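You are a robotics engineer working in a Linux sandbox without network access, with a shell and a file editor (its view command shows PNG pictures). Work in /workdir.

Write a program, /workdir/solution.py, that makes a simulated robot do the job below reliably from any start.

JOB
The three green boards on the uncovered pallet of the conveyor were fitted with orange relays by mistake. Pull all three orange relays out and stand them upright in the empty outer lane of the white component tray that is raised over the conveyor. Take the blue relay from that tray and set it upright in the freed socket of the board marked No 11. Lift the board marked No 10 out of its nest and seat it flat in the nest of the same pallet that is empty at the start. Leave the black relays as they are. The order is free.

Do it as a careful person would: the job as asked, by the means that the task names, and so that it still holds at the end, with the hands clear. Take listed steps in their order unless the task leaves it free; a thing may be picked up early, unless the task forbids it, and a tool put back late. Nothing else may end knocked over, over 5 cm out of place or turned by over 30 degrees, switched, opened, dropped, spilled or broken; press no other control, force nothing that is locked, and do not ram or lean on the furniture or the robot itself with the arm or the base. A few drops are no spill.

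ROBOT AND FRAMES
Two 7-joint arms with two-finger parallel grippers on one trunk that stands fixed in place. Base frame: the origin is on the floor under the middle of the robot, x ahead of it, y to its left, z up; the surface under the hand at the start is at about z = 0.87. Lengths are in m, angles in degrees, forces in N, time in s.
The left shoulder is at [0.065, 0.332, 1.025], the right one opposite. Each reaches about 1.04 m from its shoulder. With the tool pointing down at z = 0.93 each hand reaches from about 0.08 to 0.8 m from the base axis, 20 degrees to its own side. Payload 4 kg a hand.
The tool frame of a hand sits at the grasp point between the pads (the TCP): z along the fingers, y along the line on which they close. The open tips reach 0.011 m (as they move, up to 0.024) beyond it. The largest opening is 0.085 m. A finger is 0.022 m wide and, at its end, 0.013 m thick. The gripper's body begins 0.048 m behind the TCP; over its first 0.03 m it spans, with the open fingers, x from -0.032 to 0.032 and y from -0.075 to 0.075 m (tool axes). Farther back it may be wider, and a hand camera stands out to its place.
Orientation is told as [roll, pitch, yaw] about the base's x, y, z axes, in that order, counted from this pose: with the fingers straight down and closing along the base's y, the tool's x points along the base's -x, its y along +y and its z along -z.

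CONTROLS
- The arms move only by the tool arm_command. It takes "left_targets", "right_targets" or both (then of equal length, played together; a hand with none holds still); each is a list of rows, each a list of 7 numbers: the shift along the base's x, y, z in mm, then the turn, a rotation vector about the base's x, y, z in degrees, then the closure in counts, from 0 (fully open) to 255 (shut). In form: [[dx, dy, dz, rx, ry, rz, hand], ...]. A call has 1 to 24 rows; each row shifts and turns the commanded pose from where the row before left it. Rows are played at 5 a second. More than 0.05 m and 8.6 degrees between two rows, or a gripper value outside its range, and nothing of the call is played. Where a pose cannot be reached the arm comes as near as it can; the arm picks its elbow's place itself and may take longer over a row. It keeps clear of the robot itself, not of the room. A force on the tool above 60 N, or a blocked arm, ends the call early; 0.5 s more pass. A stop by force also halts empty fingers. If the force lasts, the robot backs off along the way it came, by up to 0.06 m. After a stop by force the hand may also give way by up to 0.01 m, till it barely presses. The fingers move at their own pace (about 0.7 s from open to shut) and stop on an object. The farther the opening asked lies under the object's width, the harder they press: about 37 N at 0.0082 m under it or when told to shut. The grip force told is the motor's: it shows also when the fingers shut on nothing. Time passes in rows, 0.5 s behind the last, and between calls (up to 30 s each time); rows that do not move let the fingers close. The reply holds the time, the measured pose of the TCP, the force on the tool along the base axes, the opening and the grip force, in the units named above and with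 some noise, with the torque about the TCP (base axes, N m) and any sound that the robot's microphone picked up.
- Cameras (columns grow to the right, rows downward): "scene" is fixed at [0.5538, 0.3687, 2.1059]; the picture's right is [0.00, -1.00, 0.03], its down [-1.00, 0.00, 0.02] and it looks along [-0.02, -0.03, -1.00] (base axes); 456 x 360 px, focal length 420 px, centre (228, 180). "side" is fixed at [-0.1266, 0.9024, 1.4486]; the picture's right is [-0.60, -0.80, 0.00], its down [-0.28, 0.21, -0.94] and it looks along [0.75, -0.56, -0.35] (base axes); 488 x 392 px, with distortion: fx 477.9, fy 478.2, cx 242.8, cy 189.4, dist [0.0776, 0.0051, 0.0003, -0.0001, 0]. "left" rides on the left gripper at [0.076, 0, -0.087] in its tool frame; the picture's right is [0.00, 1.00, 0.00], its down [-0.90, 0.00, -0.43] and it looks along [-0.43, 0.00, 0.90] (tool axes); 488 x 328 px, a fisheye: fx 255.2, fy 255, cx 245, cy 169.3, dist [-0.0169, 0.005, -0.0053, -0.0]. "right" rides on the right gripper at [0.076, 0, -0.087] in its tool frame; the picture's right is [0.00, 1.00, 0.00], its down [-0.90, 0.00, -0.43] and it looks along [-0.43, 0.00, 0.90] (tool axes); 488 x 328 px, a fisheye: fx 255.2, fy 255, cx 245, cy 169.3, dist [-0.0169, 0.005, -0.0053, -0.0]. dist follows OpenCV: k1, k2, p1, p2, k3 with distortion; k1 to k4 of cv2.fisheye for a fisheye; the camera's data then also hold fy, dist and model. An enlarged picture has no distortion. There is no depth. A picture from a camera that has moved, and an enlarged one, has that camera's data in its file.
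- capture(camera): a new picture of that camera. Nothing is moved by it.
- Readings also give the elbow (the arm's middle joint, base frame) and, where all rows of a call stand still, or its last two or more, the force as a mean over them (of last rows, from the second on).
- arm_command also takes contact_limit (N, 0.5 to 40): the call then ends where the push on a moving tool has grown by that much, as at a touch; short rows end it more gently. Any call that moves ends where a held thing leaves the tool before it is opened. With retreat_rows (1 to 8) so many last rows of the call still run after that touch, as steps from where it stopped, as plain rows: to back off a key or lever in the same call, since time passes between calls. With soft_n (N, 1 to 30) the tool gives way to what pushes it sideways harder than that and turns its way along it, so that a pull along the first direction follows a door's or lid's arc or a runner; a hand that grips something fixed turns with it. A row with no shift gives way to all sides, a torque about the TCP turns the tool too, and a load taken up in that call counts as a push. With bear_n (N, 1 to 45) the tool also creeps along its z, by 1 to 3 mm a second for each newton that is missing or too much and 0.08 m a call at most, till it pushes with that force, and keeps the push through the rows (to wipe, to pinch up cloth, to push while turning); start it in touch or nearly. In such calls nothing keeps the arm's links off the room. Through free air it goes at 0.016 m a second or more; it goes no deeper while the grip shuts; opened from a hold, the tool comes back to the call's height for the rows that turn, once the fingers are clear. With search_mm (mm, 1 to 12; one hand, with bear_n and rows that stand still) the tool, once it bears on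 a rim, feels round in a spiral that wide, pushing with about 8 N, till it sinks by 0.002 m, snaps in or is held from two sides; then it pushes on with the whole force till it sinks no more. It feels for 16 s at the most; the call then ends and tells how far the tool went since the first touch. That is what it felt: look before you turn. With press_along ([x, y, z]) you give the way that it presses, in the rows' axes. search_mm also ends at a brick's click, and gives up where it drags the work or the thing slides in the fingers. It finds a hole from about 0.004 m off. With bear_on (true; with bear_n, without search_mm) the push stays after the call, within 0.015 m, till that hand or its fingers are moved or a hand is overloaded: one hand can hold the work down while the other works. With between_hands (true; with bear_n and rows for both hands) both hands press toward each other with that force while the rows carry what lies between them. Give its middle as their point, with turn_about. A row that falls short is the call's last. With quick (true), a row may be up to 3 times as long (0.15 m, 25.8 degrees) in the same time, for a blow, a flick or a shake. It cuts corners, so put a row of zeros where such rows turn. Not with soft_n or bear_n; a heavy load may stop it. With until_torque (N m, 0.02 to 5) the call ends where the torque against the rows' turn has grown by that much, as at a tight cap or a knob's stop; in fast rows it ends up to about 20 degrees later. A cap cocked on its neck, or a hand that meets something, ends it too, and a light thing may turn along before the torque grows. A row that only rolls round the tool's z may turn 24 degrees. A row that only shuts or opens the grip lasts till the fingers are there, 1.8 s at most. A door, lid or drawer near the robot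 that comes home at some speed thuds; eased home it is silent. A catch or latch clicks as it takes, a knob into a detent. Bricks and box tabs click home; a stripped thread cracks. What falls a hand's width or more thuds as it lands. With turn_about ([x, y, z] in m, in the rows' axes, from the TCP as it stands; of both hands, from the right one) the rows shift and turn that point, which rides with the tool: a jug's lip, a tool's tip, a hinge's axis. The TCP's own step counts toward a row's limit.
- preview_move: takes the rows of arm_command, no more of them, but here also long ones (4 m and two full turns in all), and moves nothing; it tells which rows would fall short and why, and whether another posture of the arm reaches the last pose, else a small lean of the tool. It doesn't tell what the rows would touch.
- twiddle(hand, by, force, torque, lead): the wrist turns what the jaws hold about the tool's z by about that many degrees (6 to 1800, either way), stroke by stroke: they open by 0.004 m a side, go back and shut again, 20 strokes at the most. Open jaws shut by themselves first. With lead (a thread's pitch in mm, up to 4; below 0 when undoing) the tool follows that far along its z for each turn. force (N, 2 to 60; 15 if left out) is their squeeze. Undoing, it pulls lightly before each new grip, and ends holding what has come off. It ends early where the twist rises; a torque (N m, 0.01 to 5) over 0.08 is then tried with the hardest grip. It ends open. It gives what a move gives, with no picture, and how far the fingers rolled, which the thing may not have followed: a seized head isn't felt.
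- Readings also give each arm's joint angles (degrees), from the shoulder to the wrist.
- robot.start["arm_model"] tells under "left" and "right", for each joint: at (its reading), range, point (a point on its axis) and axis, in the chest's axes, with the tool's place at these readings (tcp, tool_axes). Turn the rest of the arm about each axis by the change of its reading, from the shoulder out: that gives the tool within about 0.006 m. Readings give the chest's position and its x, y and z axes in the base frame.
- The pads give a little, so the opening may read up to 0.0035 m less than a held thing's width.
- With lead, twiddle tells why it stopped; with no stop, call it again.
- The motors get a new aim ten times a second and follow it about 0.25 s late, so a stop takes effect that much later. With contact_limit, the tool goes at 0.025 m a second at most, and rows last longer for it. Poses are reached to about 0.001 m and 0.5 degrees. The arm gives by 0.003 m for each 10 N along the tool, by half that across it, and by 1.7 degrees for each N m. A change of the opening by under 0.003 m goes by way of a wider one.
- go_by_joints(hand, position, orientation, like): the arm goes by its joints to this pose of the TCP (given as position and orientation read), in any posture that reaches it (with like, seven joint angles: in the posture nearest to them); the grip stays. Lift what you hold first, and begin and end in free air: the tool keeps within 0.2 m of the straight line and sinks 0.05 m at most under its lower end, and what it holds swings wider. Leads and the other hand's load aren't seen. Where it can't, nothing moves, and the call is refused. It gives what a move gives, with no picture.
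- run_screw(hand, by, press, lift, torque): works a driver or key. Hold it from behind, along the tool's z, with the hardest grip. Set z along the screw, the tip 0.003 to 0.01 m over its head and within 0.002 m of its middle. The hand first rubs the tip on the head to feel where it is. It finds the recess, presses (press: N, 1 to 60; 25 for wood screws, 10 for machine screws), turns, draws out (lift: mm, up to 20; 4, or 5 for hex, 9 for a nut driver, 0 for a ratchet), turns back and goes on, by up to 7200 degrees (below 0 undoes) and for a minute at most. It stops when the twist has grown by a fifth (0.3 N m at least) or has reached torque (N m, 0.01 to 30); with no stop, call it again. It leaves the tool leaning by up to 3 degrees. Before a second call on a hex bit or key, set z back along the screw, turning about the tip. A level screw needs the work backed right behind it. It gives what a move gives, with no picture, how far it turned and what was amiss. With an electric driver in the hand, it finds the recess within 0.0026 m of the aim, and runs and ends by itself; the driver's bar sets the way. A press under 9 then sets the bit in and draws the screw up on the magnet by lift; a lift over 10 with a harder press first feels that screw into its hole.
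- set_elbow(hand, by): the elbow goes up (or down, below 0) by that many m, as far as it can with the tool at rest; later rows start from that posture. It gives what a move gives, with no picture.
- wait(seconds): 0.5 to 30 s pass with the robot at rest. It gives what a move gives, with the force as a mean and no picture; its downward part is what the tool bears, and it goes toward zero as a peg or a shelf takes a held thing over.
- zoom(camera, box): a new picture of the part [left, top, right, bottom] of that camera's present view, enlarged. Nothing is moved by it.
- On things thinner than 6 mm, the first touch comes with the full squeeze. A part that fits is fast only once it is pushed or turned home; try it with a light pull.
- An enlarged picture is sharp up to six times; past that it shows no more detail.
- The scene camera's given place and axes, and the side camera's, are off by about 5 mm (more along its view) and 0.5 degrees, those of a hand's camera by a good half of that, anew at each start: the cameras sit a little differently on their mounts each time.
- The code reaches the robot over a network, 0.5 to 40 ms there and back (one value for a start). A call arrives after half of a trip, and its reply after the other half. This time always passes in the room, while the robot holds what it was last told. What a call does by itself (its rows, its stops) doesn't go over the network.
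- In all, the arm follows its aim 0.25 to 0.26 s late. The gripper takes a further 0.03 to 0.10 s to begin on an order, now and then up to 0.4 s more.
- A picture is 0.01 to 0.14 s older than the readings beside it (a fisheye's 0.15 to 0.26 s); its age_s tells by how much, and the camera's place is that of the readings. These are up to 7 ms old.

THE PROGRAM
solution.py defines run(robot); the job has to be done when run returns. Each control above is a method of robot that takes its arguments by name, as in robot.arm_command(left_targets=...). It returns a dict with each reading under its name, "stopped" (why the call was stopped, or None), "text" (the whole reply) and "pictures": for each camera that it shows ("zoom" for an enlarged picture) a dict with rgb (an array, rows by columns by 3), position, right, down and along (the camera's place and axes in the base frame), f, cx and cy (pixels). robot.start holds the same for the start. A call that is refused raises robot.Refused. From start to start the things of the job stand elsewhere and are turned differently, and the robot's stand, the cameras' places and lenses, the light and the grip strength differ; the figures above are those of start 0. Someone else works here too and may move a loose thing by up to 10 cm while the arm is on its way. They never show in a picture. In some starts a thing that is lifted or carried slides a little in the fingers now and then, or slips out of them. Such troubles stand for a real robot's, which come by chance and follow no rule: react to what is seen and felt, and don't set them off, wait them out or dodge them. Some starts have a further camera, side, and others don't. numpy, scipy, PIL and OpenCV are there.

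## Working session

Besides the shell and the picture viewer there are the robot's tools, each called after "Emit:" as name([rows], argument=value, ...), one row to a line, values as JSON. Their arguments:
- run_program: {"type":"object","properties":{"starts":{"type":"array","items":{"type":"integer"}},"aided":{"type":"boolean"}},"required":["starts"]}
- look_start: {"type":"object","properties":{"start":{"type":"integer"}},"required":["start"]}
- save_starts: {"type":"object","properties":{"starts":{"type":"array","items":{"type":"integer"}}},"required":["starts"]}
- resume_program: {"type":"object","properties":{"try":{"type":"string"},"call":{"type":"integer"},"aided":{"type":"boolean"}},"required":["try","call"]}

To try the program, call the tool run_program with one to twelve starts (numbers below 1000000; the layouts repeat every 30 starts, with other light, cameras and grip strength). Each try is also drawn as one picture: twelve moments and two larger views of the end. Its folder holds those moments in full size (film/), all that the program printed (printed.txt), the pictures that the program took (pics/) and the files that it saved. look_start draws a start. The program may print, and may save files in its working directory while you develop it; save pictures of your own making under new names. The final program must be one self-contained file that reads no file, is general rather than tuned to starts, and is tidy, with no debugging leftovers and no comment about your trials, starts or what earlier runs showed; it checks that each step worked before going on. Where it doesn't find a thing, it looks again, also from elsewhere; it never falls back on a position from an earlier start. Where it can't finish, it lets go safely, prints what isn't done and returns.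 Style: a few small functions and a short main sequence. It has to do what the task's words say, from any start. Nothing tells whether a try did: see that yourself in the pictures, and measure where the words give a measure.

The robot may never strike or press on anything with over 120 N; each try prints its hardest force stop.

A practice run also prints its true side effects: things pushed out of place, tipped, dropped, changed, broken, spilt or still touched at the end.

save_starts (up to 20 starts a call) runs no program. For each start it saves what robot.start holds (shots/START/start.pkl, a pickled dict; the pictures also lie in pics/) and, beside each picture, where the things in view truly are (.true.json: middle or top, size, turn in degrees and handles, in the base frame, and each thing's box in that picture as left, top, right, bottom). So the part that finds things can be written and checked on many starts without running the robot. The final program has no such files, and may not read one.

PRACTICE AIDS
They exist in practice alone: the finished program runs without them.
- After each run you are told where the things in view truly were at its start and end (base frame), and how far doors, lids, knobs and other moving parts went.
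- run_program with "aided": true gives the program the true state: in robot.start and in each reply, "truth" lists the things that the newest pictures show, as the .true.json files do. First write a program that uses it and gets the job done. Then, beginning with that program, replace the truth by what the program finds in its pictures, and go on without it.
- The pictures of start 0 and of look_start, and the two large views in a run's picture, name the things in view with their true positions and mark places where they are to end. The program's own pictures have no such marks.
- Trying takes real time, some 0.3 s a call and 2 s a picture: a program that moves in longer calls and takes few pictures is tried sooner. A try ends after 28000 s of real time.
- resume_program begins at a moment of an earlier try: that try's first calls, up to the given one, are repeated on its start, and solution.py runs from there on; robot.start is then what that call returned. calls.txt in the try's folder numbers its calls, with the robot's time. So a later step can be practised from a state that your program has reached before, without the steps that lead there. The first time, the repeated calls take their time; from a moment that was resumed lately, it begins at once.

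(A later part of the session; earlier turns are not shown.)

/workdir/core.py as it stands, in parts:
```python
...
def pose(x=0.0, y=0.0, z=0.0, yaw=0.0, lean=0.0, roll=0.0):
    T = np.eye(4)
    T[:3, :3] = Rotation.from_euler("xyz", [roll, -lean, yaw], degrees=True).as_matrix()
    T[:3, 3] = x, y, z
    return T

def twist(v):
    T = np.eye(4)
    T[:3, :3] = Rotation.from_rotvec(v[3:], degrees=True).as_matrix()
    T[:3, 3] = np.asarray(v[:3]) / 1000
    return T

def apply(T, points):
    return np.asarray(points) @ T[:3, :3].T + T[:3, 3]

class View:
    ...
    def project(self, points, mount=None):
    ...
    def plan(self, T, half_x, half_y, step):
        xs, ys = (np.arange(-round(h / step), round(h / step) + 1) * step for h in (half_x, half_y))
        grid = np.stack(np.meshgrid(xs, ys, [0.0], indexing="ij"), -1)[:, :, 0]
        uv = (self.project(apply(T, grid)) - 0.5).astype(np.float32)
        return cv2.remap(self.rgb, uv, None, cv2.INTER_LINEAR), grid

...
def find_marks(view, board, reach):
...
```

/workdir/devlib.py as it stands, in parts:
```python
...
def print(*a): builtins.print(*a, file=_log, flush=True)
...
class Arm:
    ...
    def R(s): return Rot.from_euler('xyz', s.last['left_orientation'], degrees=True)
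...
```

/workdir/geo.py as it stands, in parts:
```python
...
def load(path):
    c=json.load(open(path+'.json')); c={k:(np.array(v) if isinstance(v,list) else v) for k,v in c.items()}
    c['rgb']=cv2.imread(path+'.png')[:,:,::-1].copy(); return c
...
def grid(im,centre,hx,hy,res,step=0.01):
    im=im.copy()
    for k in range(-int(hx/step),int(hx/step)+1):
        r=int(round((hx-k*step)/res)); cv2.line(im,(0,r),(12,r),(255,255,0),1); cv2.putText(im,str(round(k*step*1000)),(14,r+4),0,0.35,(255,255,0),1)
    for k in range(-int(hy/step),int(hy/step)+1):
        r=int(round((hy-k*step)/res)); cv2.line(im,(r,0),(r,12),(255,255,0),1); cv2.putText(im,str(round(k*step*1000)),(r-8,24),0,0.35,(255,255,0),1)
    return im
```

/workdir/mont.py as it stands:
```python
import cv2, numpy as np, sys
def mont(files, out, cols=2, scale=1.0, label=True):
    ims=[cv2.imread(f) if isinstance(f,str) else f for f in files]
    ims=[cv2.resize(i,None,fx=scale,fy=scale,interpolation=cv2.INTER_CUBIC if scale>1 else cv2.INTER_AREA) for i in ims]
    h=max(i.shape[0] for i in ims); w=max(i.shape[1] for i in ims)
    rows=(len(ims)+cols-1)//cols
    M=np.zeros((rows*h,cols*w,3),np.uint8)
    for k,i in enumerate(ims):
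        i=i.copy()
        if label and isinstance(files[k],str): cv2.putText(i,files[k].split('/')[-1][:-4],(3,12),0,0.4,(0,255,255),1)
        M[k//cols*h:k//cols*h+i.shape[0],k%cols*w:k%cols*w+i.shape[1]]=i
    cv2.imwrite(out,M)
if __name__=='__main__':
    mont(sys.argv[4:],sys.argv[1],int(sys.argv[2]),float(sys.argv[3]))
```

```bash
cd /workdir && cat > t_cal2.py <<'E'
from core import *
import geo, glob, sys
np.set_printoptions(precision=2,suppress=True,linewidth=200)
for s,(bx,by) in ((0,(0.5224,0.248)),(9,(0.5224,0.248)),(10,(0.5224,0.298))):
    M0=np.load(f'mount{s}.npy')
    files=[f for f in sorted(glob.glob(f'runs/008_start{s}/pics/*_left.png')) if '000_' not in f][:11]
    B=[pose(bx,by,0.9328),pose(bx,by-0.187,0.9328),pose(bx+0.15,by,0.9328)]
    allobs=[]
    for f in files:
        v=View(geo.load(f[:-4]),M0)
        obs=[(i,m,uv) for i in range(3) for m,uv,sc in find_marks(v,B[i],0.004)]
        P=np.array([apply(B[i],m) for i,m,uv in obs]); U=np.array([uv for i,m,uv in obs])
        allobs+=[(v,i,m,uv) for i,m,uv in obs]
        if len(obs)<7: continue
        r=least_squares(lambda x:(v.project(P,twist(x))-U).ravel(),np.zeros(6),loss='soft_l1',f_scale=0.3)
        print(s,f[-12:-4],len(obs),np.round(np.sqrt(np.mean(r.fun**2)),2),'cam',r.x,'world',v.told[:3,:3]@r.x[:3],v.told[:3,:3]@r.x[3:])
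    def unpack(x): return twist(x[:6]),[B[i]@twist([*x[6+3*i:8+3*i],x[15],0,0,x[8+3*i]]) for i in range(3)]
    def res(x):
        M,Bs=unpack(x)
        return np.concatenate([v.project(apply(Bs[i],m),M)-uv for v,i,m,uv in allobs])
    r=least_squares(res,np.zeros(16),loss='soft_l1',f_scale=0.3)
    print(s,len(allobs),'median',np.median(abs(r.fun)),r.x)
E
python3 t_cal2.py
```

```text
0 005_left 10 0.35 cam [-5.26 -0.48  5.33  0.06 -0.08  0.18] world [ 0.42  5.24 -5.35] [ 0.08 -0.06 -0.18]
0 010_left 9 0.29 cam [-3.01  0.79  5.42  0.37 -0.4   0.18] world [-0.84  2.98 -5.42] [ 0.4  -0.37 -0.18]
0 014_left 8 0.27 cam [-3.77 -0.56  5.96 -0.02 -0.25  0.22] world [ 0.53  3.76 -5.97] [ 0.25  0.02 -0.22]
0 019_left 9 0.31 cam [-3.57  0.58  5.67  0.3  -0.3   0.16] world [-0.66  3.56 -5.67] [ 0.3  -0.3  -0.17]
0 023_left 9 0.29 cam [-2.81 -1.71  5.39  0.11 -0.29  0.08] world [-2.06  2.03 -5.62] [ 0.23  0.17 -0.13]
0 028_left 9 0.32 cam [-3.27 -1.55  5.61 -0.04 -0.32  0.1 ] world [-1.03  3.23 -5.75] [ 0.24  0.04 -0.23]
0 032_left 10 0.36 cam [-3.29  0.93  5.24  0.21 -0.16  0.16] world [ 1.94  3.28 -4.96] [-0.12 -0.21 -0.18]
0 037_left 10 0.33 cam [-3.51 -0.43  5.32 -0.01 -0.3   0.23] world [ 2.18  3.5  -4.89] [ 0.36  0.01 -0.12]
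0 046_left 9 0.28 cam [-1.62 -0.9   5.4  -0.09 -0.51  0.17] world [ 0.83  1.64 -5.41] [ 0.51  0.09 -0.18]
0 050_left 9 0.27 cam [-2.61  0.3   6.03  0.09 -0.3   0.19] world [ 1.23  2.58 -5.92] [ 0.34 -0.09 -0.1 ]
0 98 median 0.19654395001541047 [-1.8  -0.9   3.94 -0.01 -0.37  0.2   0.29 -1.38 -0.1   0.21 -0.85 -0.07 -0.2  -1.52 -0.05  1.55]
9 005_left 10 0.44 cam [-2.23  1.   -4.58  0.15  0.47  0.31] world [-0.98  2.24  4.58] [-0.47 -0.15 -0.3 ]
9 010_left 10 0.34 cam [ 0.19  0.96 -4.82  0.42  0.2   0.31] world [-0.91 -0.22  4.83] [-0.2  -0.42 -0.31]
9 014_left 7 0.26 cam [-0.22 -1.04 -3.93 -0.15  0.3   0.31] world [1.06 0.22 3.93] [-0.3   0.15 -0.31]
9 019_left 9 0.34 cam [-0.07  0.65 -4.3   0.33  0.3   0.29] world [-0.6   0.09  4.3 ] [-0.3  -0.33 -0.29]
9 023_left 10 0.94 cam [ 0.84  0.57 -4.72  0.23 -0.02  0.1 ] world [ 0.88 -0.17  4.75] [ 0.2  -0.12 -0.1 ]
9 028_left 9 0.36 cam [ 0.38 -1.29 -4.81  0.1   0.17  0.27] world [ 3.25 -0.38  3.77] [-0.27 -0.1  -0.17]
9 032_left 11 0.38 cam [-0.1  -1.91 -5.39  0.11  0.18  0.22] world [ 1.53 -2.42  4.95] [-0.2   0.13 -0.19]
9 037_left 11 0.4 cam [-0.02 -0.3  -5.11  0.08  0.24  0.31] world [-1.43 -0.    4.92] [-0.12 -0.08 -0.37]
9 046_left 8 0.35 cam [ 1.59 -1.91 -4.31 -0.16  0.15  0.31] world [ 1.95 -1.58  4.3 ] [-0.15  0.15 -0.31]
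9 050_left 10 0.28 cam [ 1.64  0.57 -4.2   0.12  0.23  0.18] world [-1.6  -1.63  3.94] [-0.18 -0.12 -0.23]
9 101 median 0.282020988905785 [-0.68 -1.59 -6.43 -0.1   0.17  0.21  0.32  1.01  0.02  0.52  1.59 -0.01 -0.15  1.08  0.04  1.54]
10 005_left 10 0.31 cam [-0.5   0.44  3.35 -0.01 -0.15  0.27] world [-0.47  0.48 -3.35] [ 0.15  0.01 -0.27]
10 014_left 7 0.26 cam [-0.83 -0.45  3.62 -0.15 -0.04  0.32] world [ 0.4   0.84 -3.63] [ 0.03  0.15 -0.32]
10 018_left 9 0.32 cam [-1.17  0.57  3.56  0.13 -0.06  0.32] world [-0.6   1.14 -3.57] [ 0.06 -0.13 -0.32]
10 023_left 9 0.29 cam [ 1.06 -0.49  3.26 -0.13 -0.09  0.28] world [ 0.85 -0.6  -3.3 ] [-0.1   0.1  -0.29]
10 027_left 9 0.39 cam [-0.82 -0.82  2.52 -0.11 -0.2   0.29] world [-0.36  0.81 -2.63] [ 0.05  0.11 -0.35]
10 032_left 10 0.35 cam [-2.23  1.71  2.71  0.17 -0.06  0.33] world [ 0.83  2.99 -2.37] [-0.15 -0.09 -0.34]
10 036_left 9 0.32 cam [-1.99  0.76  4.25  0.02  0.19  0.28] world [ 0.7   1.99 -4.26] [-0.08 -0.02 -0.32]
10 045_left 8 0.3 cam [ 1.06 -1.16  3.4  -0.32 -0.29  0.3 ] world [ 1.13 -1.06 -3.41] [ 0.29  0.32 -0.3 ]
10 050_left 7 0.22 cam [ 0.14  0.07  4.15 -0.17 -0.08  0.27] world [ 0.96 -0.16 -4.04] [ 0.14  0.17 -0.24]
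10 87 median 0.21906634917837664 [-0.21  0.83  1.69 -0.2  -0.14  0.27 -1.48 -0.5  -0.   -1.32 -0.08 -0.   -2.02 -0.35  0.05  1.54]
```

```bash
cd /workdir && python3 - <<'E'
import pickle,numpy as np
from scipy.spatial.transform import Rotation as R
np.set_printoptions(precision=2,suppress=True,linewidth=200)
for s in (0,9,10):
    out=pickle.load(open(f'runs/008_start{s}/out.pkl','rb'))
    print(out[0][1].keys())
    for last,r in out[::2]:
        c=r['pictures']['left']; rr=r if 'left_position' in r else last
        T=R.from_euler('xyz',rr['left_orientation'],degrees=True).as_matrix()@np.diag([-1.,1,-1])
        d=np.array(c['position'])-rr['left_position']
        C=np.column_stack([c['right'],c['down'],c['along']])
        print(s,rr['left_orientation'],'tool',T.T@d*1000,'cam',C.T@d*1000,'rot',R.from_matrix(T.T@C).as_euler('xyz',degrees=True), c.get('age_s'))
E
```

```text
dict_keys(['stopped', 'text', 'taken', 'truth', 'pictures'])
0 [0.1, 25.1, -179.7] tool [ 76.63   1.02 -87.23] cam [   1.27  -31.58 -111.73] rot [-25.52   0.14  89.98] 0.194
0 [0.1, 25.1, -179.7] tool [ 77.08   0.72 -87.24] cam [   1.    -32.01 -111.93] rot [-25.51   0.15  89.97] 0.178
0 [0.0, 25.0, 179.7] tool [ 77.03   1.03 -87.33] cam [   1.23  -31.89 -112.  ] rot [-25.52   0.13  90.  ] 0.168
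0 [0.0, 24.7, -179.9] tool [ 77.02   1.06 -87.52] cam [   1.3   -31.94 -112.12] rot [-25.45   0.1   89.94] 0.186
0 [0.1, 15.3, -120.1] tool [ 76.14   0.59 -87.72] cam [   0.68  -30.77 -112.01] rot [-25.6    0.11  90.06] 0.173
0 [0.2, 0.0, -179.8] tool [ 76.7    0.67 -87.7 ] cam [   0.84  -31.4  -112.2 ] rot [-25.54   0.11  90.01] 0.197
0 [-0.4, 14.8, 119.7] tool [ 77.74   0.09 -87.14] cam [   0.27  -32.76 -112.08] rot [-25.44   0.1   89.98] 0.188
0 [0.1, 45.1, -179.7] tool [ 77.15   0.51 -86.91] cam [   0.82  -32.24 -111.65] rot [-25.49   0.15  89.94] 0.179
0 [0.5, 25.1, -180.0] tool [ 76.64   1.06 -87.22] cam [   1.2   -31.63 -111.72] rot [-25.5    0.05  89.96] 0.193
0 [-0.4, 24.7, 179.9] tool [ 77.11   0.93 -87.49] cam [   1.16  -32.   -112.14] rot [-25.47   0.16  90.01] 0.174
0 [0.3, 40.1, -179.8] tool [ 76.91   1.07 -87.14] cam [   1.24  -31.95 -111.75] rot [-25.47   0.03  89.9 ] 0.168
0 [0.1, 31.7, 179.9] tool [ 77.05   1.02 -87.46] cam [   1.27  -32.01 -112.08] rot [-25.44   0.12  89.95] 0.177
0 [-0.2, 32.2, 179.8] tool [ 76.97   1.13 -87.32] cam [   1.35  -31.91 -111.93] rot [-25.49   0.14  90.  ] 0.2
0 [0.1, 32.1, -179.7] tool [ 76.87   1.15 -87.18] cam [   1.34  -31.95 -111.75] rot [-25.45   0.12  89.99] 0.175
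dict_keys(['stopped', 'text', 'taken', 'truth', 'pictures'])
9 [0.2, 25.2, -179.7] tool [ 77.28  -0.92 -87.42] cam [  -0.98  -32.01 -112.21] rot [-25.56  -0.02  90.02] 0.23
9 [-0.3, 24.9, 179.8] tool [ 76.92  -1.07 -87.1 ] cam [  -1.06  -31.97 -111.72] rot [-25.48  -0.01  89.98] 0.221
9 [0.0, 25.2, 179.9] tool [ 77.19  -0.96 -87.24] cam [  -0.97  -32.12 -111.97] rot [-25.5   -0.04  89.97] 0.236
9 [0.3, 24.9, -179.9] tool [ 77.06  -0.79 -87.16] cam [  -0.9   -31.93 -111.87] rot [-25.55  -0.06  90.02] 0.244
9 [-0.1, 15.1, -120.1] tool [ 77.34  -0.18 -87.47] cam [  -0.17  -32.15 -112.25] rot [-25.5   -0.03  89.96] 0.222
9 [-0.3, -0.3, -179.8] tool [ 76.24  -1.29 -87.79] cam [  -1.16  -31.08 -112.05] rot [-25.47   0.02  89.92] 0.237
9 [0.2, 15.0, 119.9] tool [ 75.64  -0.61 -87.71] cam [  -0.64  -30.56 -111.71] rot [-25.47  -0.04  89.97] 0.229
9 [-0.2, 45.2, 179.7] tool [ 77.1   -0.76 -87.27] cam [  -0.88  -31.93 -111.98] rot [-25.54  -0.12  89.95] 0.221
9 [0.0, 25.0, -179.9] tool [ 77.07  -1.24 -87.42] cam [  -1.22  -31.96 -112.08] rot [-25.48  -0.    89.97] 0.222
9 [0.0, 25.0, -179.9] tool [ 76.98  -1.04 -87.46] cam [  -0.98  -31.85 -112.08] rot [-25.49   0.01  89.96] 0.238
9 [0.3, 39.9, -179.8] tool [ 77.    -0.93 -87.09] cam [  -1.    -32.12 -111.72] rot [-25.44  -0.06  89.98] 0.252
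9 [0.3, 31.9, 180.0] tool [ 77.22  -0.94 -87.16] cam [  -0.91  -32.13 -111.93] rot [-25.52   0.03  90.  ] 0.251
9 [-0.3, 32.0, 179.8] tool [ 77.14  -0.72 -87.4 ] cam [  -0.8   -31.95 -112.11] rot [-25.52  -0.03  90.02] 0.22
9 [0.0, 31.9, -179.9] tool [ 76.97  -1.27 -87.31] cam [  -1.22  -31.92 -111.93] rot [-25.48   0.04  90.02] 0.228
dict_keys(['stopped', 'text', 'taken', 'truth', 'pictures'])
10 [0.2, 25.1, -179.6] tool [ 75.62   0.22 -88.59] cam [   0.36  -30.09 -112.52] rot [-25.51  -0.    89.9 ] 0.207
10 [0.2, 25.1, -180.0] tool [ 75.85   0.31 -88.15] cam [   0.43  -30.44 -112.24] rot [-25.54  -0.01  89.9 ] 0.199
10 [-0.2, 24.8, 179.8] tool [ 75.71  -0.12 -88.28] cam [   0.03  -30.31 -112.28] rot [-25.51   0.04  89.94] 0.209
10 [0.3, 25.1, -179.5] tool [ 75.63   0.23 -88.36] cam [   0.35  -30.25 -112.31] rot [-25.48   0.01  89.92] 0.208
10 [-0.3, 15.3, -120.4] tool [ 75.66  -1.19 -88.36] cam [  -1.25  -30.21 -112.34] rot [-25.52  -0.07  89.96] 0.182
10 [-0.1, -0.2, -179.9] tool [ 75.39   0.38 -87.86] cam [   0.58  -30.05 -111.8 ] rot [-25.59   0.11  89.98] 0.182
10 [0.3, 14.9, 119.9] tool [ 76.31   1.16 -87.83] cam [   1.35  -31.21 -112.09] rot [-25.43   0.05  89.91] 0.182
10 [0.0, 45.1, -180.0] tool [ 76.24   0.3  -88.4 ] cam [   0.33  -30.7  -112.62] rot [-25.53  -0.05  89.91] 0.182
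10 [-0.2, 25.1, -179.9] tool [ 75.45  -0.05 -88.23] cam [   0.17  -30.07 -112.13] rot [-25.52   0.05  89.89] 0.186
10 [-0.1, 25.1, 179.7] tool [ 75.85   0.38 -88.37] cam [   0.6   -30.41 -112.42] rot [-25.51   0.09  89.94] 0.199
10 [0.3, 39.8, -179.8] tool [ 76.19   0.47 -88.16] cam [   0.57  -30.79 -112.38] rot [-25.51  -0.02  89.9 ] 0.185
10 [0.1, 31.6, -179.9] tool [ 75.76   0.19 -88.41] cam [   0.3   -30.3  -112.42] rot [-25.51   0.01  89.93] 0.211
10 [0.1, 31.9, 179.8] tool [ 75.51   0.29 -88.57] cam [   0.45  -29.99 -112.46] rot [-25.52   0.01  89.9 ] 0.187
10 [0.0, 32.0, 179.9] tool [ 75.9    0.47 -88.06] cam [   0.61  -30.56 -112.17] rot [-25.52  -0.01  89.88] 0.21
```

```bash
cd /workdir && cat > t_cal3.py <<'E'
from core import *
import geo, glob, sys, pickle
np.set_printoptions(precision=2,suppress=True,linewidth=200)
for s,(bx,by) in ((0,(0.5224,0.248)),(9,(0.5224,0.248)),(10,(0.5224,0.298))):
    out=pickle.load(open(f'runs/008_start{s}/out.pkl','rb'))
    M0=np.load(f'mount{s}.npy')
    B=[pose(bx,by,0.9328),pose(bx,by-0.187,0.9328),pose(bx+0.15,by,0.9328)]
    NOM=np.eye(4); NOM[:3,:3]=Rotation.from_euler('xyz',[-25.5,0,90],degrees=True).as_matrix(); NOM[:3,3]=0.0764,0,-0.0875
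    tools=[];tolds=[]
    for last,r in out[::2]:
        T=np.eye(4); T[:3,:3]=Rotation.from_euler('xyz',last['left_orientation'],degrees=True).as_matrix()@np.diag([-1.,1,-1]); T[:3,3]=last['left_position']
        tools.append(T); tolds.append(View(r['pictures']['left']).told)
    def f(x):
        o=[]
        for T,C in zip(tools,tolds):
            D=np.linalg.inv(twist(x[:6])@T@NOM@twist(x[6:]))@C
            o+=[*D[:3,3]*1000,*Rotation.from_matrix(D[:3,:3]).as_rotvec(degrees=True)*3]
        return np.array(o)
    r=least_squares(f,np.zeros(12)); W=twist(r.x[:6]); print(s,'W',r.x[:6],'m',r.x[6:],'res',r.fun.reshape(-1,6).std(0)/[1,1,1,3,3,3])
    for mode in ('told','toldW','reading','mixed'):
      allobs=[]
      for k,(last,rr) in enumerate(out[:22]):
        for kind,c in rr['pictures'].items():
            v=View(c,M0)
            obs=[(i,m,uv) for i in range(3) for m,uv,sc in find_marks(v,B[i],0.004) if sc>0.8]
            T=tools[k//2]
            if mode=='toldW': v.told=np.linalg.inv(W)@v.told
            if mode=='reading': v.told=T@NOM
            if mode=='mixed': v.told[:3,3]=(T@NOM)[:3,3]
            allobs+=[(v,i,m,uv,255/c['f']) for i,m,uv in obs if kind=='zoom']
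      def unpack(x): return twist(x[:6]),[B[i]@twist([*x[6+3*i:8+3*i],x[15],0,0,x[8+3*i]]) for i in range(3)]
      def res(x):
        M,Bs=unpack(x)
        return np.concatenate([(v.project(apply(Bs[i],m),M)-uv)*w for v,i,m,uv,w in allobs])
      r=least_squares(res,np.zeros(16),loss='soft_l1',f_scale=0.3)
      print('  ',mode,len(allobs),'median',round(np.median(abs(r.fun)),3),r.x)
E
python3 t_cal3.py
```

```text
0 W [ 0.96 -0.71  0.18  0.01 -0.04 -0.01] m [-0.11 -0.33  0.51 -0.03  0.12  0.02] res [0.17 0.13 0.15 0.04 0.03 0.04]
   told 65 median 0.218 [-2.59 -0.98  4.35  0.02 -0.24  0.21  0.34 -1.35 -0.1   0.3  -1.01 -0.1  -0.24 -1.56 -0.06  1.29]
   toldW 65 median 0.219 [-2.6  -0.9   4.34  0.04 -0.24  0.21 -0.08 -0.37 -0.09 -0.09 -0.04 -0.09 -0.66 -0.56 -0.05  0.73]
   reading 65 median 0.225 [-2.97 -1.98  5.58 -0.09 -0.15  0.18  0.13  0.02 -0.04  0.21  0.41 -0.08 -0.44 -0.01  0.    0.03]
   mixed 65 median 0.233 [-2.83 -1.8   5.   -0.07 -0.22  0.19  0.13 -0.35 -0.08  0.05 -0.01 -0.08 -0.42 -0.44 -0.01  0.52]
9 W [0.29 0.96 1.46 0.   0.01 0.02] m [ 0.06 -0.23  1.28  0.01 -0.01 -0.01] res [0.17 0.17 0.13 0.03 0.04 0.03]
   told 70 median 0.293 [-0.84 -2.19 -6.14 -0.19  0.18  0.2   0.34  0.97  0.03  0.6   1.33  0.02 -0.26  1.04  0.06  1.32]
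   toldW 70 median 0.291 [-0.83 -2.2  -6.14 -0.2   0.18  0.2   0.01 -0.08  0.01  0.21  0.28  0.   -0.59 -0.06  0.04 -0.08]
   reading 70 median 0.297 [-0.94 -2.06 -5.08 -0.13  0.19  0.16  0.01 -0.01  0.03  0.17  0.31 -0.07 -0.61  0.03  0.05  0.2 ]
   mixed 70 median 0.272 [-0.89 -2.06 -4.85 -0.12  0.21  0.24  0.03 -0.01 -0.02  0.15  0.25 -0.06 -0.59 -0.09  0.03 -0.05]
10 W [-1.86 -0.94  1.46 -0.01  0.04  0.03] m [-0.2  -0.23  0.59  0.02  0.04 -0.04] res [0.16 0.18 0.16 0.03 0.03 0.04]
   told 63 median 0.237 [-0.89  1.19  1.98 -0.09 -0.02  0.31 -1.51 -0.53 -0.02 -1.4  -0.26 -0.06 -1.99 -0.58  0.    1.41]
   toldW 63 median 0.235 [-0.88  1.1   2.   -0.11 -0.02  0.31 -0.13 -0.01 -0.05 -0.11  0.27 -0.09 -0.61 -0.13 -0.02  0.37]
   reading 63 median 0.239 [-1.53  0.41  2.79 -0.14  0.07  0.25  0.08  0.17 -0.01  0.17  0.49 -0.1  -0.37  0.14 -0.04  0.14]
   mixed 63 median 0.249 [-1.27  0.62  2.58 -0.15  0.02  0.33 -0.25 -0.06 -0.04 -0.19  0.22 -0.1  -0.77 -0.2  -0.03  0.42]
```

```bash
cd /workdir && grep '^##' runs/008_start0/log.txt | cut -c1-120; grep '^##' runs/008_start9/log.txt | cut -c1-60 | paste - - - | head -20
```

```text
## arrive [-0.1  0.9 -1.4] [-0.2  0.1 -0.2] [-146.1, -31.2, -127.6, 90.1, -41.9, 44.8, 31.8]
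## still [-0.3  0.6 -1.1] [-0.3  0.  -0.2] [-146.0, -31.1, -127.6, 90.2, -41.9, 44.7, 31.8]
## still [-0.3  0.6 -1.1] [-0.3  0.  -0.2] [-146.0, -31.1, -127.6, 90.2, -41.9, 44.7, 31.8]
## still [-0.3  0.6 -1.1] [-0.3  0.  -0.2] [-146.0, -31.1, -127.6, 90.2, -41.9, 44.7, 31.8]
## ax0 1 [-0.3  0.6 -1.1] [-0.3  0.  -0.2] [-146.0, -31.1, -127.6, 90.2, -41.9, 44.7, 31.8]
## ax0 1 [ 0.5  0.8 -0.1] [-0.2  0.  -0.2] [-146.1, -31.2, -127.6, 89.8, -41.9, 45.0, 31.7]
## ax0 1 [ 0.5  0.7 -0.2] [-0.2  0.  -0.2] [-146.1, -31.2, -127.6, 89.8, -41.9, 44.9, 31.7]
## ax0 1 [ 0.5  0.7 -0.1] [-0.3  0.  -0.2] [-146.1, -31.2, -127.6, 89.8, -41.9, 44.9, 31.7]
## ax0 -1 [ 0.5  0.7 -0.1] [-0.3  0.  -0.2] [-146.1, -31.2, -127.6, 89.8, -41.9, 44.9, 31.7]
## ax0 -1 [ 0.5  0.7 -0.1] [-0.3  0.  -0.2] [-146.1, -31.2, -127.6, 89.8, -41.9, 44.9, 31.7]
## ax0 -1 [-0.4  0.1 -0.2] [-0.2  0.  -0.2] [-145.9, -31.1, -127.5, 90.0, -41.9, 44.8, 31.7]
## ax0 -1 [-0.4  0.2 -0.2] [-0.3  0.  -0.2] [-145.9, -31.1, -127.5, 90.0, -41.9, 44.9, 31.7]
## ax0 -1 [-1.5 -0.1 -0.9] [-0.3  0.  -0.2] [-145.8, -31.0, -127.5, 90.4, -41.9, 44.6, 31.8]
## ax0 -1 [-2.4  0.1 -1. ] [-0.3  0.  -0.2] [-145.7, -30.9, -127.4, 90.5, -41.9, 44.5, 31.8]
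## ax0 1 [-1.4  0.5 -0.9] [-0.2  0.  -0.2] [-145.8, -31.1, -127.4, 90.3, -41.9, 44.7, 31.8]
## ax0 1 [-1.4  0.3 -0.8] [-0.3  0.  -0.2] [-145.8, -31.0, -127.5, 90.3, -41.9, 44.7, 31.8]
## ax1 1 [-1.3  0.   0.3] [-0.3  0.  -0.2] [-145.8, -31.0, -127.4, 90.2, -41.8, 44.8, 31.7]
## ax1 1 [-0.5  1.3  0.2] [-0.3  0.  -0.2] [-146.0, -31.1, -127.4, 90.0, -41.9, 45.0, 31.8]
## ax1 1 [-0.4  1.   0.2] [-0.3  0.  -0.2] [-146.0, -31.1, -127.4, 90.0, -41.9, 45.0, 31.8]
## ax1 1 [-0.3  2.4  0.1] [-0.3  0.  -0.2] [-146.2, -31.1, -127.4, 90.0, -42.0, 45.0, 32.0]
## ax1 -1 [-0.5  1.  -0.7] [-0.3  0.  -0.2] [-146.0, -31.2, -127.5, 90.1, -42.1, 44.8, 31.9]
## ax1 -1 [-0.5  1.2 -0.8] [-0.3  0.  -0.2] [-146.0, -31.2, -127.5, 90.1, -42.0, 44.8, 31.9]
## ax1 -1 [-0.5  0.1 -0.9] [-0.3  0.  -0.2] [-145.9, -31.2, -127.4, 90.1, -42.0, 44.8, 31.8]
## ax1 -1 [-0.5  0.   0.1] [-0.2  0.  -0.2] [-145.8, -31.2, -127.3, 90.0, -41.9, 45.0, 31.7]
## ax1 -1 [-0.4 -1.  -0.8] [-0.3  0.  -0.2] [-145.7, -31.2, -127.3, 90.1, -42.0, 44.8, 31.7]
## ax1 -1 [-0.3 -0.8 -0.6] [-0.3  0.  -0.2] [-145.7, -31.2, -127.3, 90.0, -42.0, 44.9, 31.7]
## ax1 1 [-1.3 -1.  -0.6] [-0.3  0.  -0.2] [-145.6, -31.1, -127.3, 90.3, -42.0, 44.8, 31.7]
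## ax1 1 [-1.1  0.4 -0.6] [-0.3  0.  -0.2] [-145.8, -31.1, -127.3, 90.2, -42.0, 44.8, 31.8]
## ax2 1 [-1.1  0.2 -0.5] [-0.3  0.  -0.2] [-145.7, -31.1, -127.3, 90.2, -42.0, 44.8, 31.8]
## ax2 1 [-0.8  0.3 -0. ] [-0.2  0.  -0.2] [-145.8, -31.2, -127.2, 90.0, -42.0, 45.0, 31.7]
## ax2 1 [-0.7 -0.3  1. ] [-0.3  0.  -0.2] [-145.7, -31.1, -127.1, 90.0, -41.9, 45.1, 31.6]
## ax2 1 [-0.9  0.8  1.2] [-0.3  0.  -0.2] [-145.8, -31.1, -127.1, 90.0, -41.9, 45.1, 31.8]
## ax2 -1 [-0.8  0.6  1.2] [-0.3  0.  -0.2] [-145.8, -31.1, -127.1, 90.0, -41.9, 45.1, 31.8]
## ax2 -1 [0.2 1.  0.2] [-0.2  0.  -0.2] [-145.9, -31.3, -127.2, 89.9, -42.1, 45.1, 31.8]
## ax2 -1 [-0.7  0.   0.4] [-0.3  0.  -0.2] [-145.7, -31.1, -127.2, 90.1, -42.1, 45.0, 31.8]
## ax2 -1 [-0.6 -0.1 -1.1] [-0.2  0.  -0.2] [-145.7, -31.2, -127.2, 90.2, -42.2, 44.8, 31.9]
## ax2 -1 [-0.7 -0.1 -1. ] [-0.3  0.  -0.2] [-145.7, -31.2, -127.2, 90.2, -42.1, 44.8, 31.9]
## ax2 -1 [-0.9 -0.1 -1.6] [-0.3  0.  -0.2] [-145.8, -31.2, -127.3, 90.3, -42.3, 44.7, 32.0]
## ax2 1 [-0.8 -0.3 -0.9] [-0.2  0.  -0.2] [-145.7, -31.2, -127.2, 90.2, -42.2, 44.9, 31.9]
## ax2 1 [-0.8 -0.2 -0.8] [-0.3  0.  -0.2] [-145.7, -31.2, -127.2, 90.2, -42.2, 44.9, 31.9]
## corr [-0.8 -0.3  0.2] [-0.3  0.  -0.2] [-145.6, -31.2, -127.1, 90.1, -42.1, 45.0, 31.8]
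## corr [ 0.2  1.1 -0. ] [-0.3  0.  -0.2] [-145.9, -31.3, -127.1, 89.9, -42.2, 45.2, 31.9]
## corr [-0.7 -0.5  0.2] [-0.2  0.  -0.2] [-145.6, -31.2, -127.0, 90.1, -42.1, 45.0, 31.8]
## corr [0.2 0.4 0.3] [-0.3  0.  -0.2] [-145.8, -31.3, -127.1, 89.9, -42.2, 45.2, 31.9]
## corr [ 0.4 -0.7 -0.9] [-0.3  0.  -0.2] [-145.7, -31.4, -127.1, 90.0, -42.3, 45.0, 31.9]
## up10 [ 0.1 -0.5 10. ] [-0.3 -0.1 -0.3] [-145.2, -30.9, -126.1, 88.8, -41.5, 46.5, 31.0]
## down10 [ 0.6 -0.3  0.1] [-0.3  0.  -0.2] [-145.5, -31.5, -126.7, 89.8, -42.5, 45.3, 31.9]
## down10 [ 0.8 -0.4 -9.6] [-0.3  0.  -0.2] [-145.9, -32.0, -127.3, 90.8, -43.6, 44.0, 33.1]
## arrive [-1.1 -0.4 -0.9] [-0.1  0.3 -0. ] [-138.6, -38.1, 	## still [-0.6 -0.6 -1.3] [-0.1  0.1 -0. ] [-138.6, -38.1, -	## still [-0.6 -0.5 -1.2] [-0.1  0.1 -0. ] [-138.5, -38.1, -
## still [-0.6 -0.5 -1.2] [-0.1  0.1 -0. ] [-138.5, -38.1, -	## ax0 1 [-0.6 -0.5 -1.2] [-0.1  0.1 -0. ] [-138.5, -38.1, -	## ax0 1 [ 0.6 -0.9 -0.3] [-0.1  0.1 -0. ] [-138.6, -38.1, -
## ax0 1 [ 0.9  0.1 -0.2] [-0.1  0.1 -0. ] [-138.8, -38.2, -	## ax0 1 [ 2.1 -0.3 -0.5] [-0.1  0.1 -0. ] [-138.8, -38.3, -	## ax0 -1 [ 2.  -0.3 -0.5] [-0.1  0.1 -0. ] [-138.8, -38.3, 
## ax0 -1 [ 0.4 -1.1 -0.4] [-0.1  0.1 -0. ] [-138.6, -38.1, 	## ax0 -1 [ 0.6 -1.  -0.4] [-0.1  0.1 -0. ] [-138.6, -38.1, 	## ax0 -1 [-0.5 -0.8 -0.3] [-0.1  0.1 -0. ] [-138.5, -38.0, 
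## ax0 -1 [-0.5 -0.7 -0.3] [-0.1  0.1 -0. ] [-138.5, -38.0, 	## ax0 -1 [-1.4 -0.3 -0.2] [-0.1  0.1 -0. ] [-138.4, -37.9, 	## ax0 1 [-1.4 -0.3 -0.2] [-0.1  0.1 -0. ] [-138.4, -37.9, -
## ax0 1 [-0.5 -0.9 -0.3] [-0.1  0.1 -0. ] [-138.5, -38.1, -	## ax1 1 [-0.5 -1.  -0.4] [-0.1  0.1 -0. ] [-138.5, -38.1, -	## ax1 1 [-0.1  0.2 -0.1] [-0.1  0.1 -0. ] [-138.6, -38.1, -
## ax1 1 [-0.2  0.1 -0.2] [-0.1  0.1 -0. ] [-138.6, -38.1, -	## ax1 1 [-0.8  1.4 -0.1] [-0.1  0.1 -0. ] [-138.7, -38.0, -	## ax1 -1 [-0.8  1.2 -0.2] [-0.1  0.1 -0. ] [-138.7, -38.0, 
## ax1 -1 [-0.2 -0.1 -0.6] [-0.1  0.1 -0. ] [-138.6, -38.1, 	## ax1 -1 [-0.2  0.1 -0.6] [-0.1  0.1 -0. ] [-138.6, -38.1, 	## ax1 -1 [-0.7 -1.2 -0.3] [-0.1  0.1 -0. ] [-138.4, -38.1, 
## ax1 -1 [-0.7 -1.  -0.3] [-0.1  0.1 -0. ] [-138.4, -38.1, 	## ax1 -1 [-1.1 -1.9 -0.4] [-0.1  0.1 -0. ] [-138.2, -38.1, 	## ax1 1 [-0.8 -1.  -0.1] [-0.1  0.1 -0. ] [-138.4, -38.1, -
## ax1 1 [-0.8 -1.1 -0.2] [-0.1  0.1 -0. ] [-138.4, -38.1, -	## ax2 1 [-0.5 -1.   0.7] [-0.1  0.1 -0. ] [-138.4, -38.0, -	## ax2 1 [-0.5 -1.   0.7] [-0.1  0.1 -0. ] [-138.4, -38.0, -
## ax2 1 [-0.3  0.1  1.6] [-0.1  0.1 -0. ] [-138.6, -38.0, -	## ax2 1 [-0.4 -0.1  1.7] [-0.1  0.1 -0. ] [-138.5, -38.0, -	## ax2 -1 [-0.4 -0.1  1.6] [-0.1  0.1 -0. ] [-138.5, -38.0, 
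## ax2 -1 [-0.3 -0.1  0.4] [-0.1  0.1 -0. ] [-138.6, -38.0, 	## ax2 -1 [-0.3 -0.1  0.4] [-0.1  0.1 -0. ] [-138.6, -38.1, 	## ax2 -1 [-0.7 -1.3 -0.5] [-0.1  0.1 -0. ] [-138.4, -38.1, 
## ax2 -1 [-0.7 -1.  -0.6] [-0.1  0.1 -0. ] [-138.4, -38.1, 	## ax2 -1 [-0.7 -1.2 -1.4] [-0.1  0.1 -0. ] [-138.4, -38.1, 	## ax2 1 [-1.  -1.1 -0.4] [-0.1  0.1 -0. ] [-138.4, -38.1, -
## ax2 1 [-0.9 -1.1 -0.3] [-0.1  0.1 -0. ] [-138.4, -38.1, -	## corr [1.  0.6 0.4] [-0.1  0.1 -0. ] [-138.8, -38.2, -110.	## corr [-0.4 -0.4 -0.7] [-0.1  0.1 -0. ] [-138.5, -38.1, -1
## corr [-0.3 -0.1  0.5] [-0.1  0.1 -0. ] [-138.5, -38.1, -1	## corr [ 1.1  0.4 -0.8] [-0.1  0.1 -0. ] [-138.8, -38.3, -1	## corr [-0.5 -0.3  0.6] [-0.1  0.1 -0. ] [-138.5, -38.1, -1
## up10 [-1.5 -0.7 11.2] [-0.1  0.1 -0. ] [-138.0, -37.6, -1	## down10 [-1.1 -0.4  0.2] [-0.1  0.2 -0. ] [-138.4, -38.1, 	## down10 [-0.7 -0.4 -8.8] [-0.1  0.1 -0. ] [-138.6, -38.6, 
```

```bash
cd /workdir && cat > t_col.py <<'E'
import geo, json, numpy as np, cv2
np.set_printoptions(precision=2,suppress=True,linewidth=200)
S={}
for s in range(30):
  for cam in ('scene','side','left'):
    c=geo.load(f'shots/{s}/pics/000_{cam}'); hsv=cv2.cvtColor(c['rgb'].astype(np.float32)/255,cv2.COLOR_RGB2HSV)
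    d=json.load(open(f'shots/{s}/pics/000_{cam}.true.json')); d=d if isinstance(d,list) else d.get('things',d)
    for t in d:
        if 'box' not in t: continue
        l,tp,r,b=t['box']; p=hsv[tp:b,l:r].reshape(-1,3)
        if len(p)<30: continue
        k={'relay':'blue' if t['centre'][2]>1 else 'orange','circuit board':'green'}.get(t['name'])
        if not k: continue
        lo,hi={'orange':(0,70),'blue':(190,270),'green':(100,190)}[k]
        p=p[(p[:,0]>lo)&(p[:,0]<hi)]
        if len(p)<20: continue
        p=p[p[:,1]>=np.percentile(p[:,1],50)]
        S.setdefault((k,cam),[]).append(np.median(p,0))
for k,v in S.items():
    v=np.array(v); print(k,len(v),'min',v.min(0),'med',np.median(v,0),'max',v.max(0))
E
python3 t_col.py; python3 - <<'E'
import sys; sys.path.insert(0,'/workdir')
import glob,geo,cv2,numpy as np
from mont import mont
ims=[]
for s in (0,9,10):
    f=sorted(glob.glob(f'/workdir/runs/008_start{s}/pics/*_zoom.png'))
    ims+=[f[-3],f[-2],f[-1]]
mont(ims,'/workdir/v/m1.png',3,1.0)
E
```

```text
('orange', 'scene') 90 min [24.31  0.66  0.61] med [26.71  0.74  0.84] max [29.83  0.8   0.98]
('blue', 'scene') 32 min [210.     0.06   0.14] med [222.     0.49   0.63] max [226.48   0.55   0.82]
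('green', 'scene') 60 min [112.     0.2    0.31] med [147.18   0.53   0.46] max [159.57   0.65   0.71]
('orange', 'side') 90 min [25.09  0.66  0.39] med [26.79  0.83  0.52] max [29.44  0.86  0.92]
('blue', 'side') 30 min [221.74   0.38   0.18] med [223.43   0.52   0.54] max [226.38   0.59   0.67]
('green', 'side') 60 min [129.     0.27   0.27] med [143.26   0.42   0.44] max [157.5    0.69   0.55]
('orange', 'left') 82 min [25.09  0.42  0.26] med [27.12  0.79  0.67] max [36.82  0.86  0.9 ]
('blue', 'left') 29 min [221.82   0.09   0.06] med [223.38   0.49   0.42] max [240.     0.57   0.56]
('green', 'left') 60 min [136.5    0.26   0.33] med [150.     0.59   0.46] max [156.59   0.69   0.59]
```

View /workdir/v/m1.png

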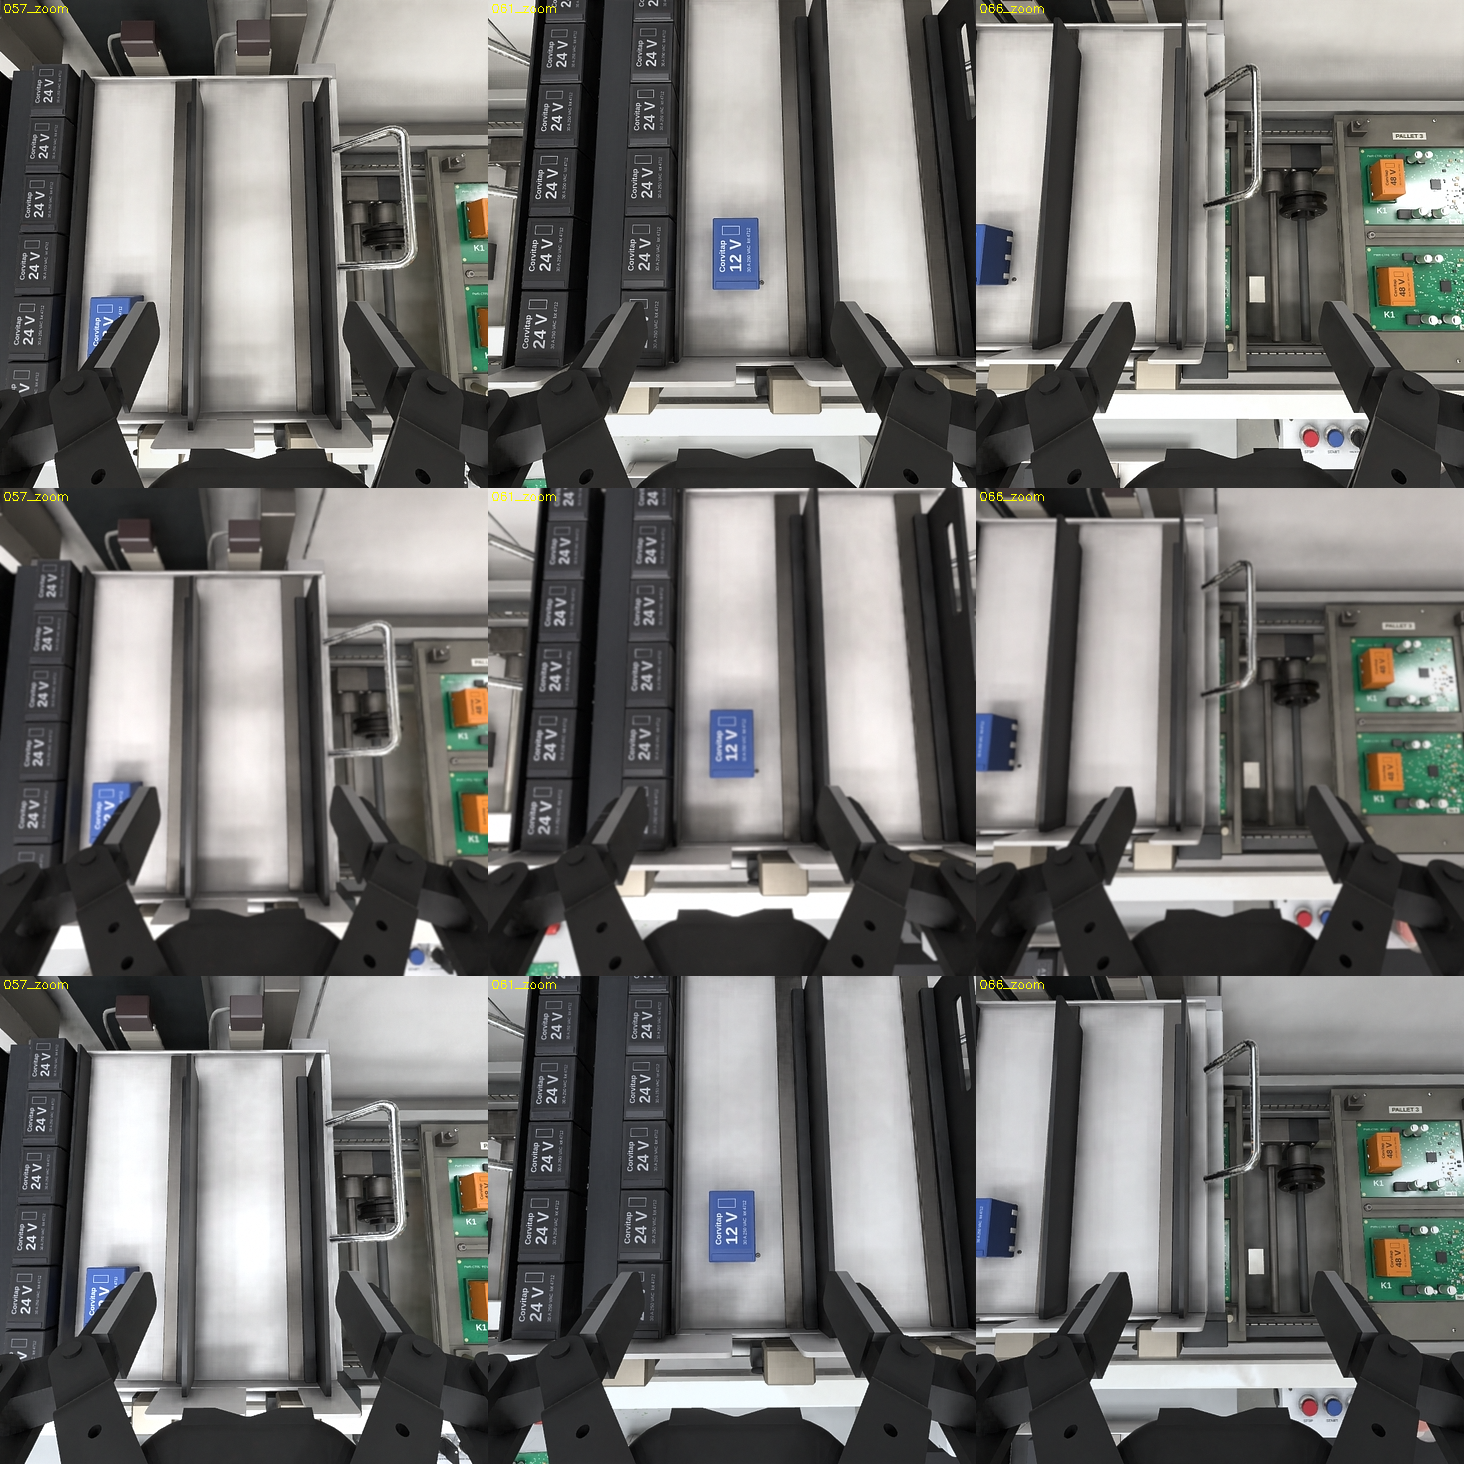

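```bash
cd /workdir && cat > t_tray.py <<'E'
from core import *
import geo, pickle
from mont import mont
NOM=np.eye(4); NOM[:3,:3]=Rotation.from_euler('xyz',[-25.5,0,90],degrees=True).as_matrix(); NOM[:3,3]=0.0764,0,-0.0875
M={0:[-2.97,-1.98,5.58,-0.09,-0.15,0.18],10:[-1.53,0.41,2.79,-0.14,0.07,0.25]}
s=0
out=pickle.load(open(f'runs/008_start{s}/out.pkl','rb'))
def view(k):
    last,rr=out[k]; c=list(rr['pictures'].values())[0]; v=View(c,twist(M[s]))
    T=np.eye(4); T[:3,:3]=Rotation.from_euler('xyz',last['left_orientation'],degrees=True).as_matrix()@np.diag([-1.,1,-1]); T[:3,3]=last['left_position']
    v.told=T@NOM; return v
ims=[]
for k in (23,25,27):
    v=view(k); print((v.told@v.mount)[:3,3])
    p,g=v.plan(pose(0.631,0.635,1.064),0.2,0.2,0.0008)
    ims.append(geo.grid(np.ascontiguousarray(p[::-1,::-1,::-1]).astype(np.uint8),None,0.2,0.2,0.0008,0.02))
    pr,g=v.plan(pose(0.631,0.635,1.064),0.03,0.19,0.002); print(np.round(pr.mean((0,2))).astype(int).tolist())
mont(ims,'v/m1.png',3,1.0)
E
python3 t_tray.py
```

```text
[0.58660244 0.63997474 1.30125397]
[113, 113, 112, 108, 127, 125, 118, 67, 67, 64, 64, 59, 61, 64, 67, 70, 72, 111, 190, 162, 167, 133, 139, 84, 78, 74, 66, 70, 77, 77, 78, 78, 70, 59, 52, 48, 44, 51, 51, 54, 59, 71, 84, 76, 102, 93, 66, 51, 57, 56, 49, 182, 187, 186, 160, 143, 71, 74, 50, 46, 38, 29, 19, 50, 53, 57, 59, 59, 38, 101, 104, 106, 108, 110, 116, 100, 198, 204, 206, 208, 211, 214, 217, 220, 222, 223, 224, 225, 226, 227, 227, 228, 228, 227, 227, 226, 224, 223, 222, 219, 218, 216, 215, 213, 211, 210, 207, 203, 200, 195, 187, 174, 162, 150, 136, 124, 111, 83, 76, 92, 100, 74, 76, 67, 69, 59, 128, 126, 128, 128, 132, 124, 207, 212, 215, 218, 220, 223, 226, 231, 234, 234, 234, 234, 234, 234, 235, 235, 235, 235, 235, 234, 234, 233, 232, 231,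 228, 226, 226, 226, 226, 225, 223, 222, 220, 219, 214, 204, 189, 168, 139, 118, 28, 38, 45, 50, 52, 52, 53, 15, 7, 15, 24, 29, 33, 50, 59, 59, 58, 79, 64]
[0.52924397 0.74931306 1.26855112]
[0, 0, 0, 0, 0, 0, 0, 0, 0, 0, 0, 0, 0, 0, 0, 0, 0, 0, 0, 0, 0, 0, 0, 0, 0, 0, 0, 0, 0, 0, 0, 0, 0, 0, 0, 0, 0, 0, 0, 0, 0, 0, 0, 0, 0, 0, 0, 0, 0, 0, 5, 14, 22, 29, 29, 28, 26, 23, 18, 13, 6, 39, 40, 43, 46, 47, 42, 15, 51, 60, 60, 62, 64, 66, 78, 77, 175, 196, 198, 201, 204, 206, 207, 211, 214, 215, 215, 215, 215, 216, 216, 216, 215, 214, 213, 213, 211, 208, 206, 202, 200, 198, 198, 196, 192, 188, 185, 183, 180, 176, 144, 62, 62, 48, 46, 40, 30, 19, 8, 43, 46, 50, 54, 47, 45, 93, 101, 102, 104, 105, 111, 108, 176, 188, 191, 194, 198, 200, 205, 209, 212, 212, 212, 212, 212, 212, 212, 213, 213, 213, 213, 212, 212, 212, 213, 213, 211, 211, 210, 209, 208, 207, 205, 203, 202, 199, 196, 187, 174, 154, 131, 117, 68, 80, 56, 28, 19, 31, 40, 66, 64, 61, 82, 72, 62, 61, 92, 86, 83, 92, 70]
[0.5264172  0.53732148 1.30080208]
[39, 39, 39, 38, 41, 46, 52, 59, 62, 56, 48, 42, 35, 42, 45, 48, 47, 52, 61, 68, 78, 78, 80, 63, 63, 63, 76, 148, 108, 170, 116, 111, 84, 79, 72, 93, 96, 98, 63, 68, 70, 52, 73, 77, 150, 181, 168, 162, 145, 136, 124, 104, 106, 151, 156, 153, 147, 131, 116, 106, 94, 77, 73, 80, 77, 77, 70, 67, 71, 62, 119, 119, 120, 120, 122, 117, 210, 209, 211, 216, 219, 221, 225, 228, 229, 230, 231, 231, 232, 233, 234, 234, 234, 234, 233, 233, 231, 229, 225, 223, 222, 221, 220, 218, 214, 211, 209, 206, 201, 195, 188, 179, 167, 153, 140, 127, 119, 32, 32, 37, 43, 47, 48, 49, 49, 49, 48, 48, 47, 62, 68, 70, 224, 214, 217, 219, 222, 225, 228, 231, 233, 232, 233, 233, 233, 233, 233, 233, 233, 233, 232, 232, 231, 230, 229, 227, 225, 224, 224, 224, 223, 222, 214, 150, 85, 18, 0, 0, 0, 0, 0, 0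, 0, 0, 0, 0, 0, 0, 0, 0, 0, 0, 0, 0, 0, 0, 0, 0, 0, 0, 0]
```

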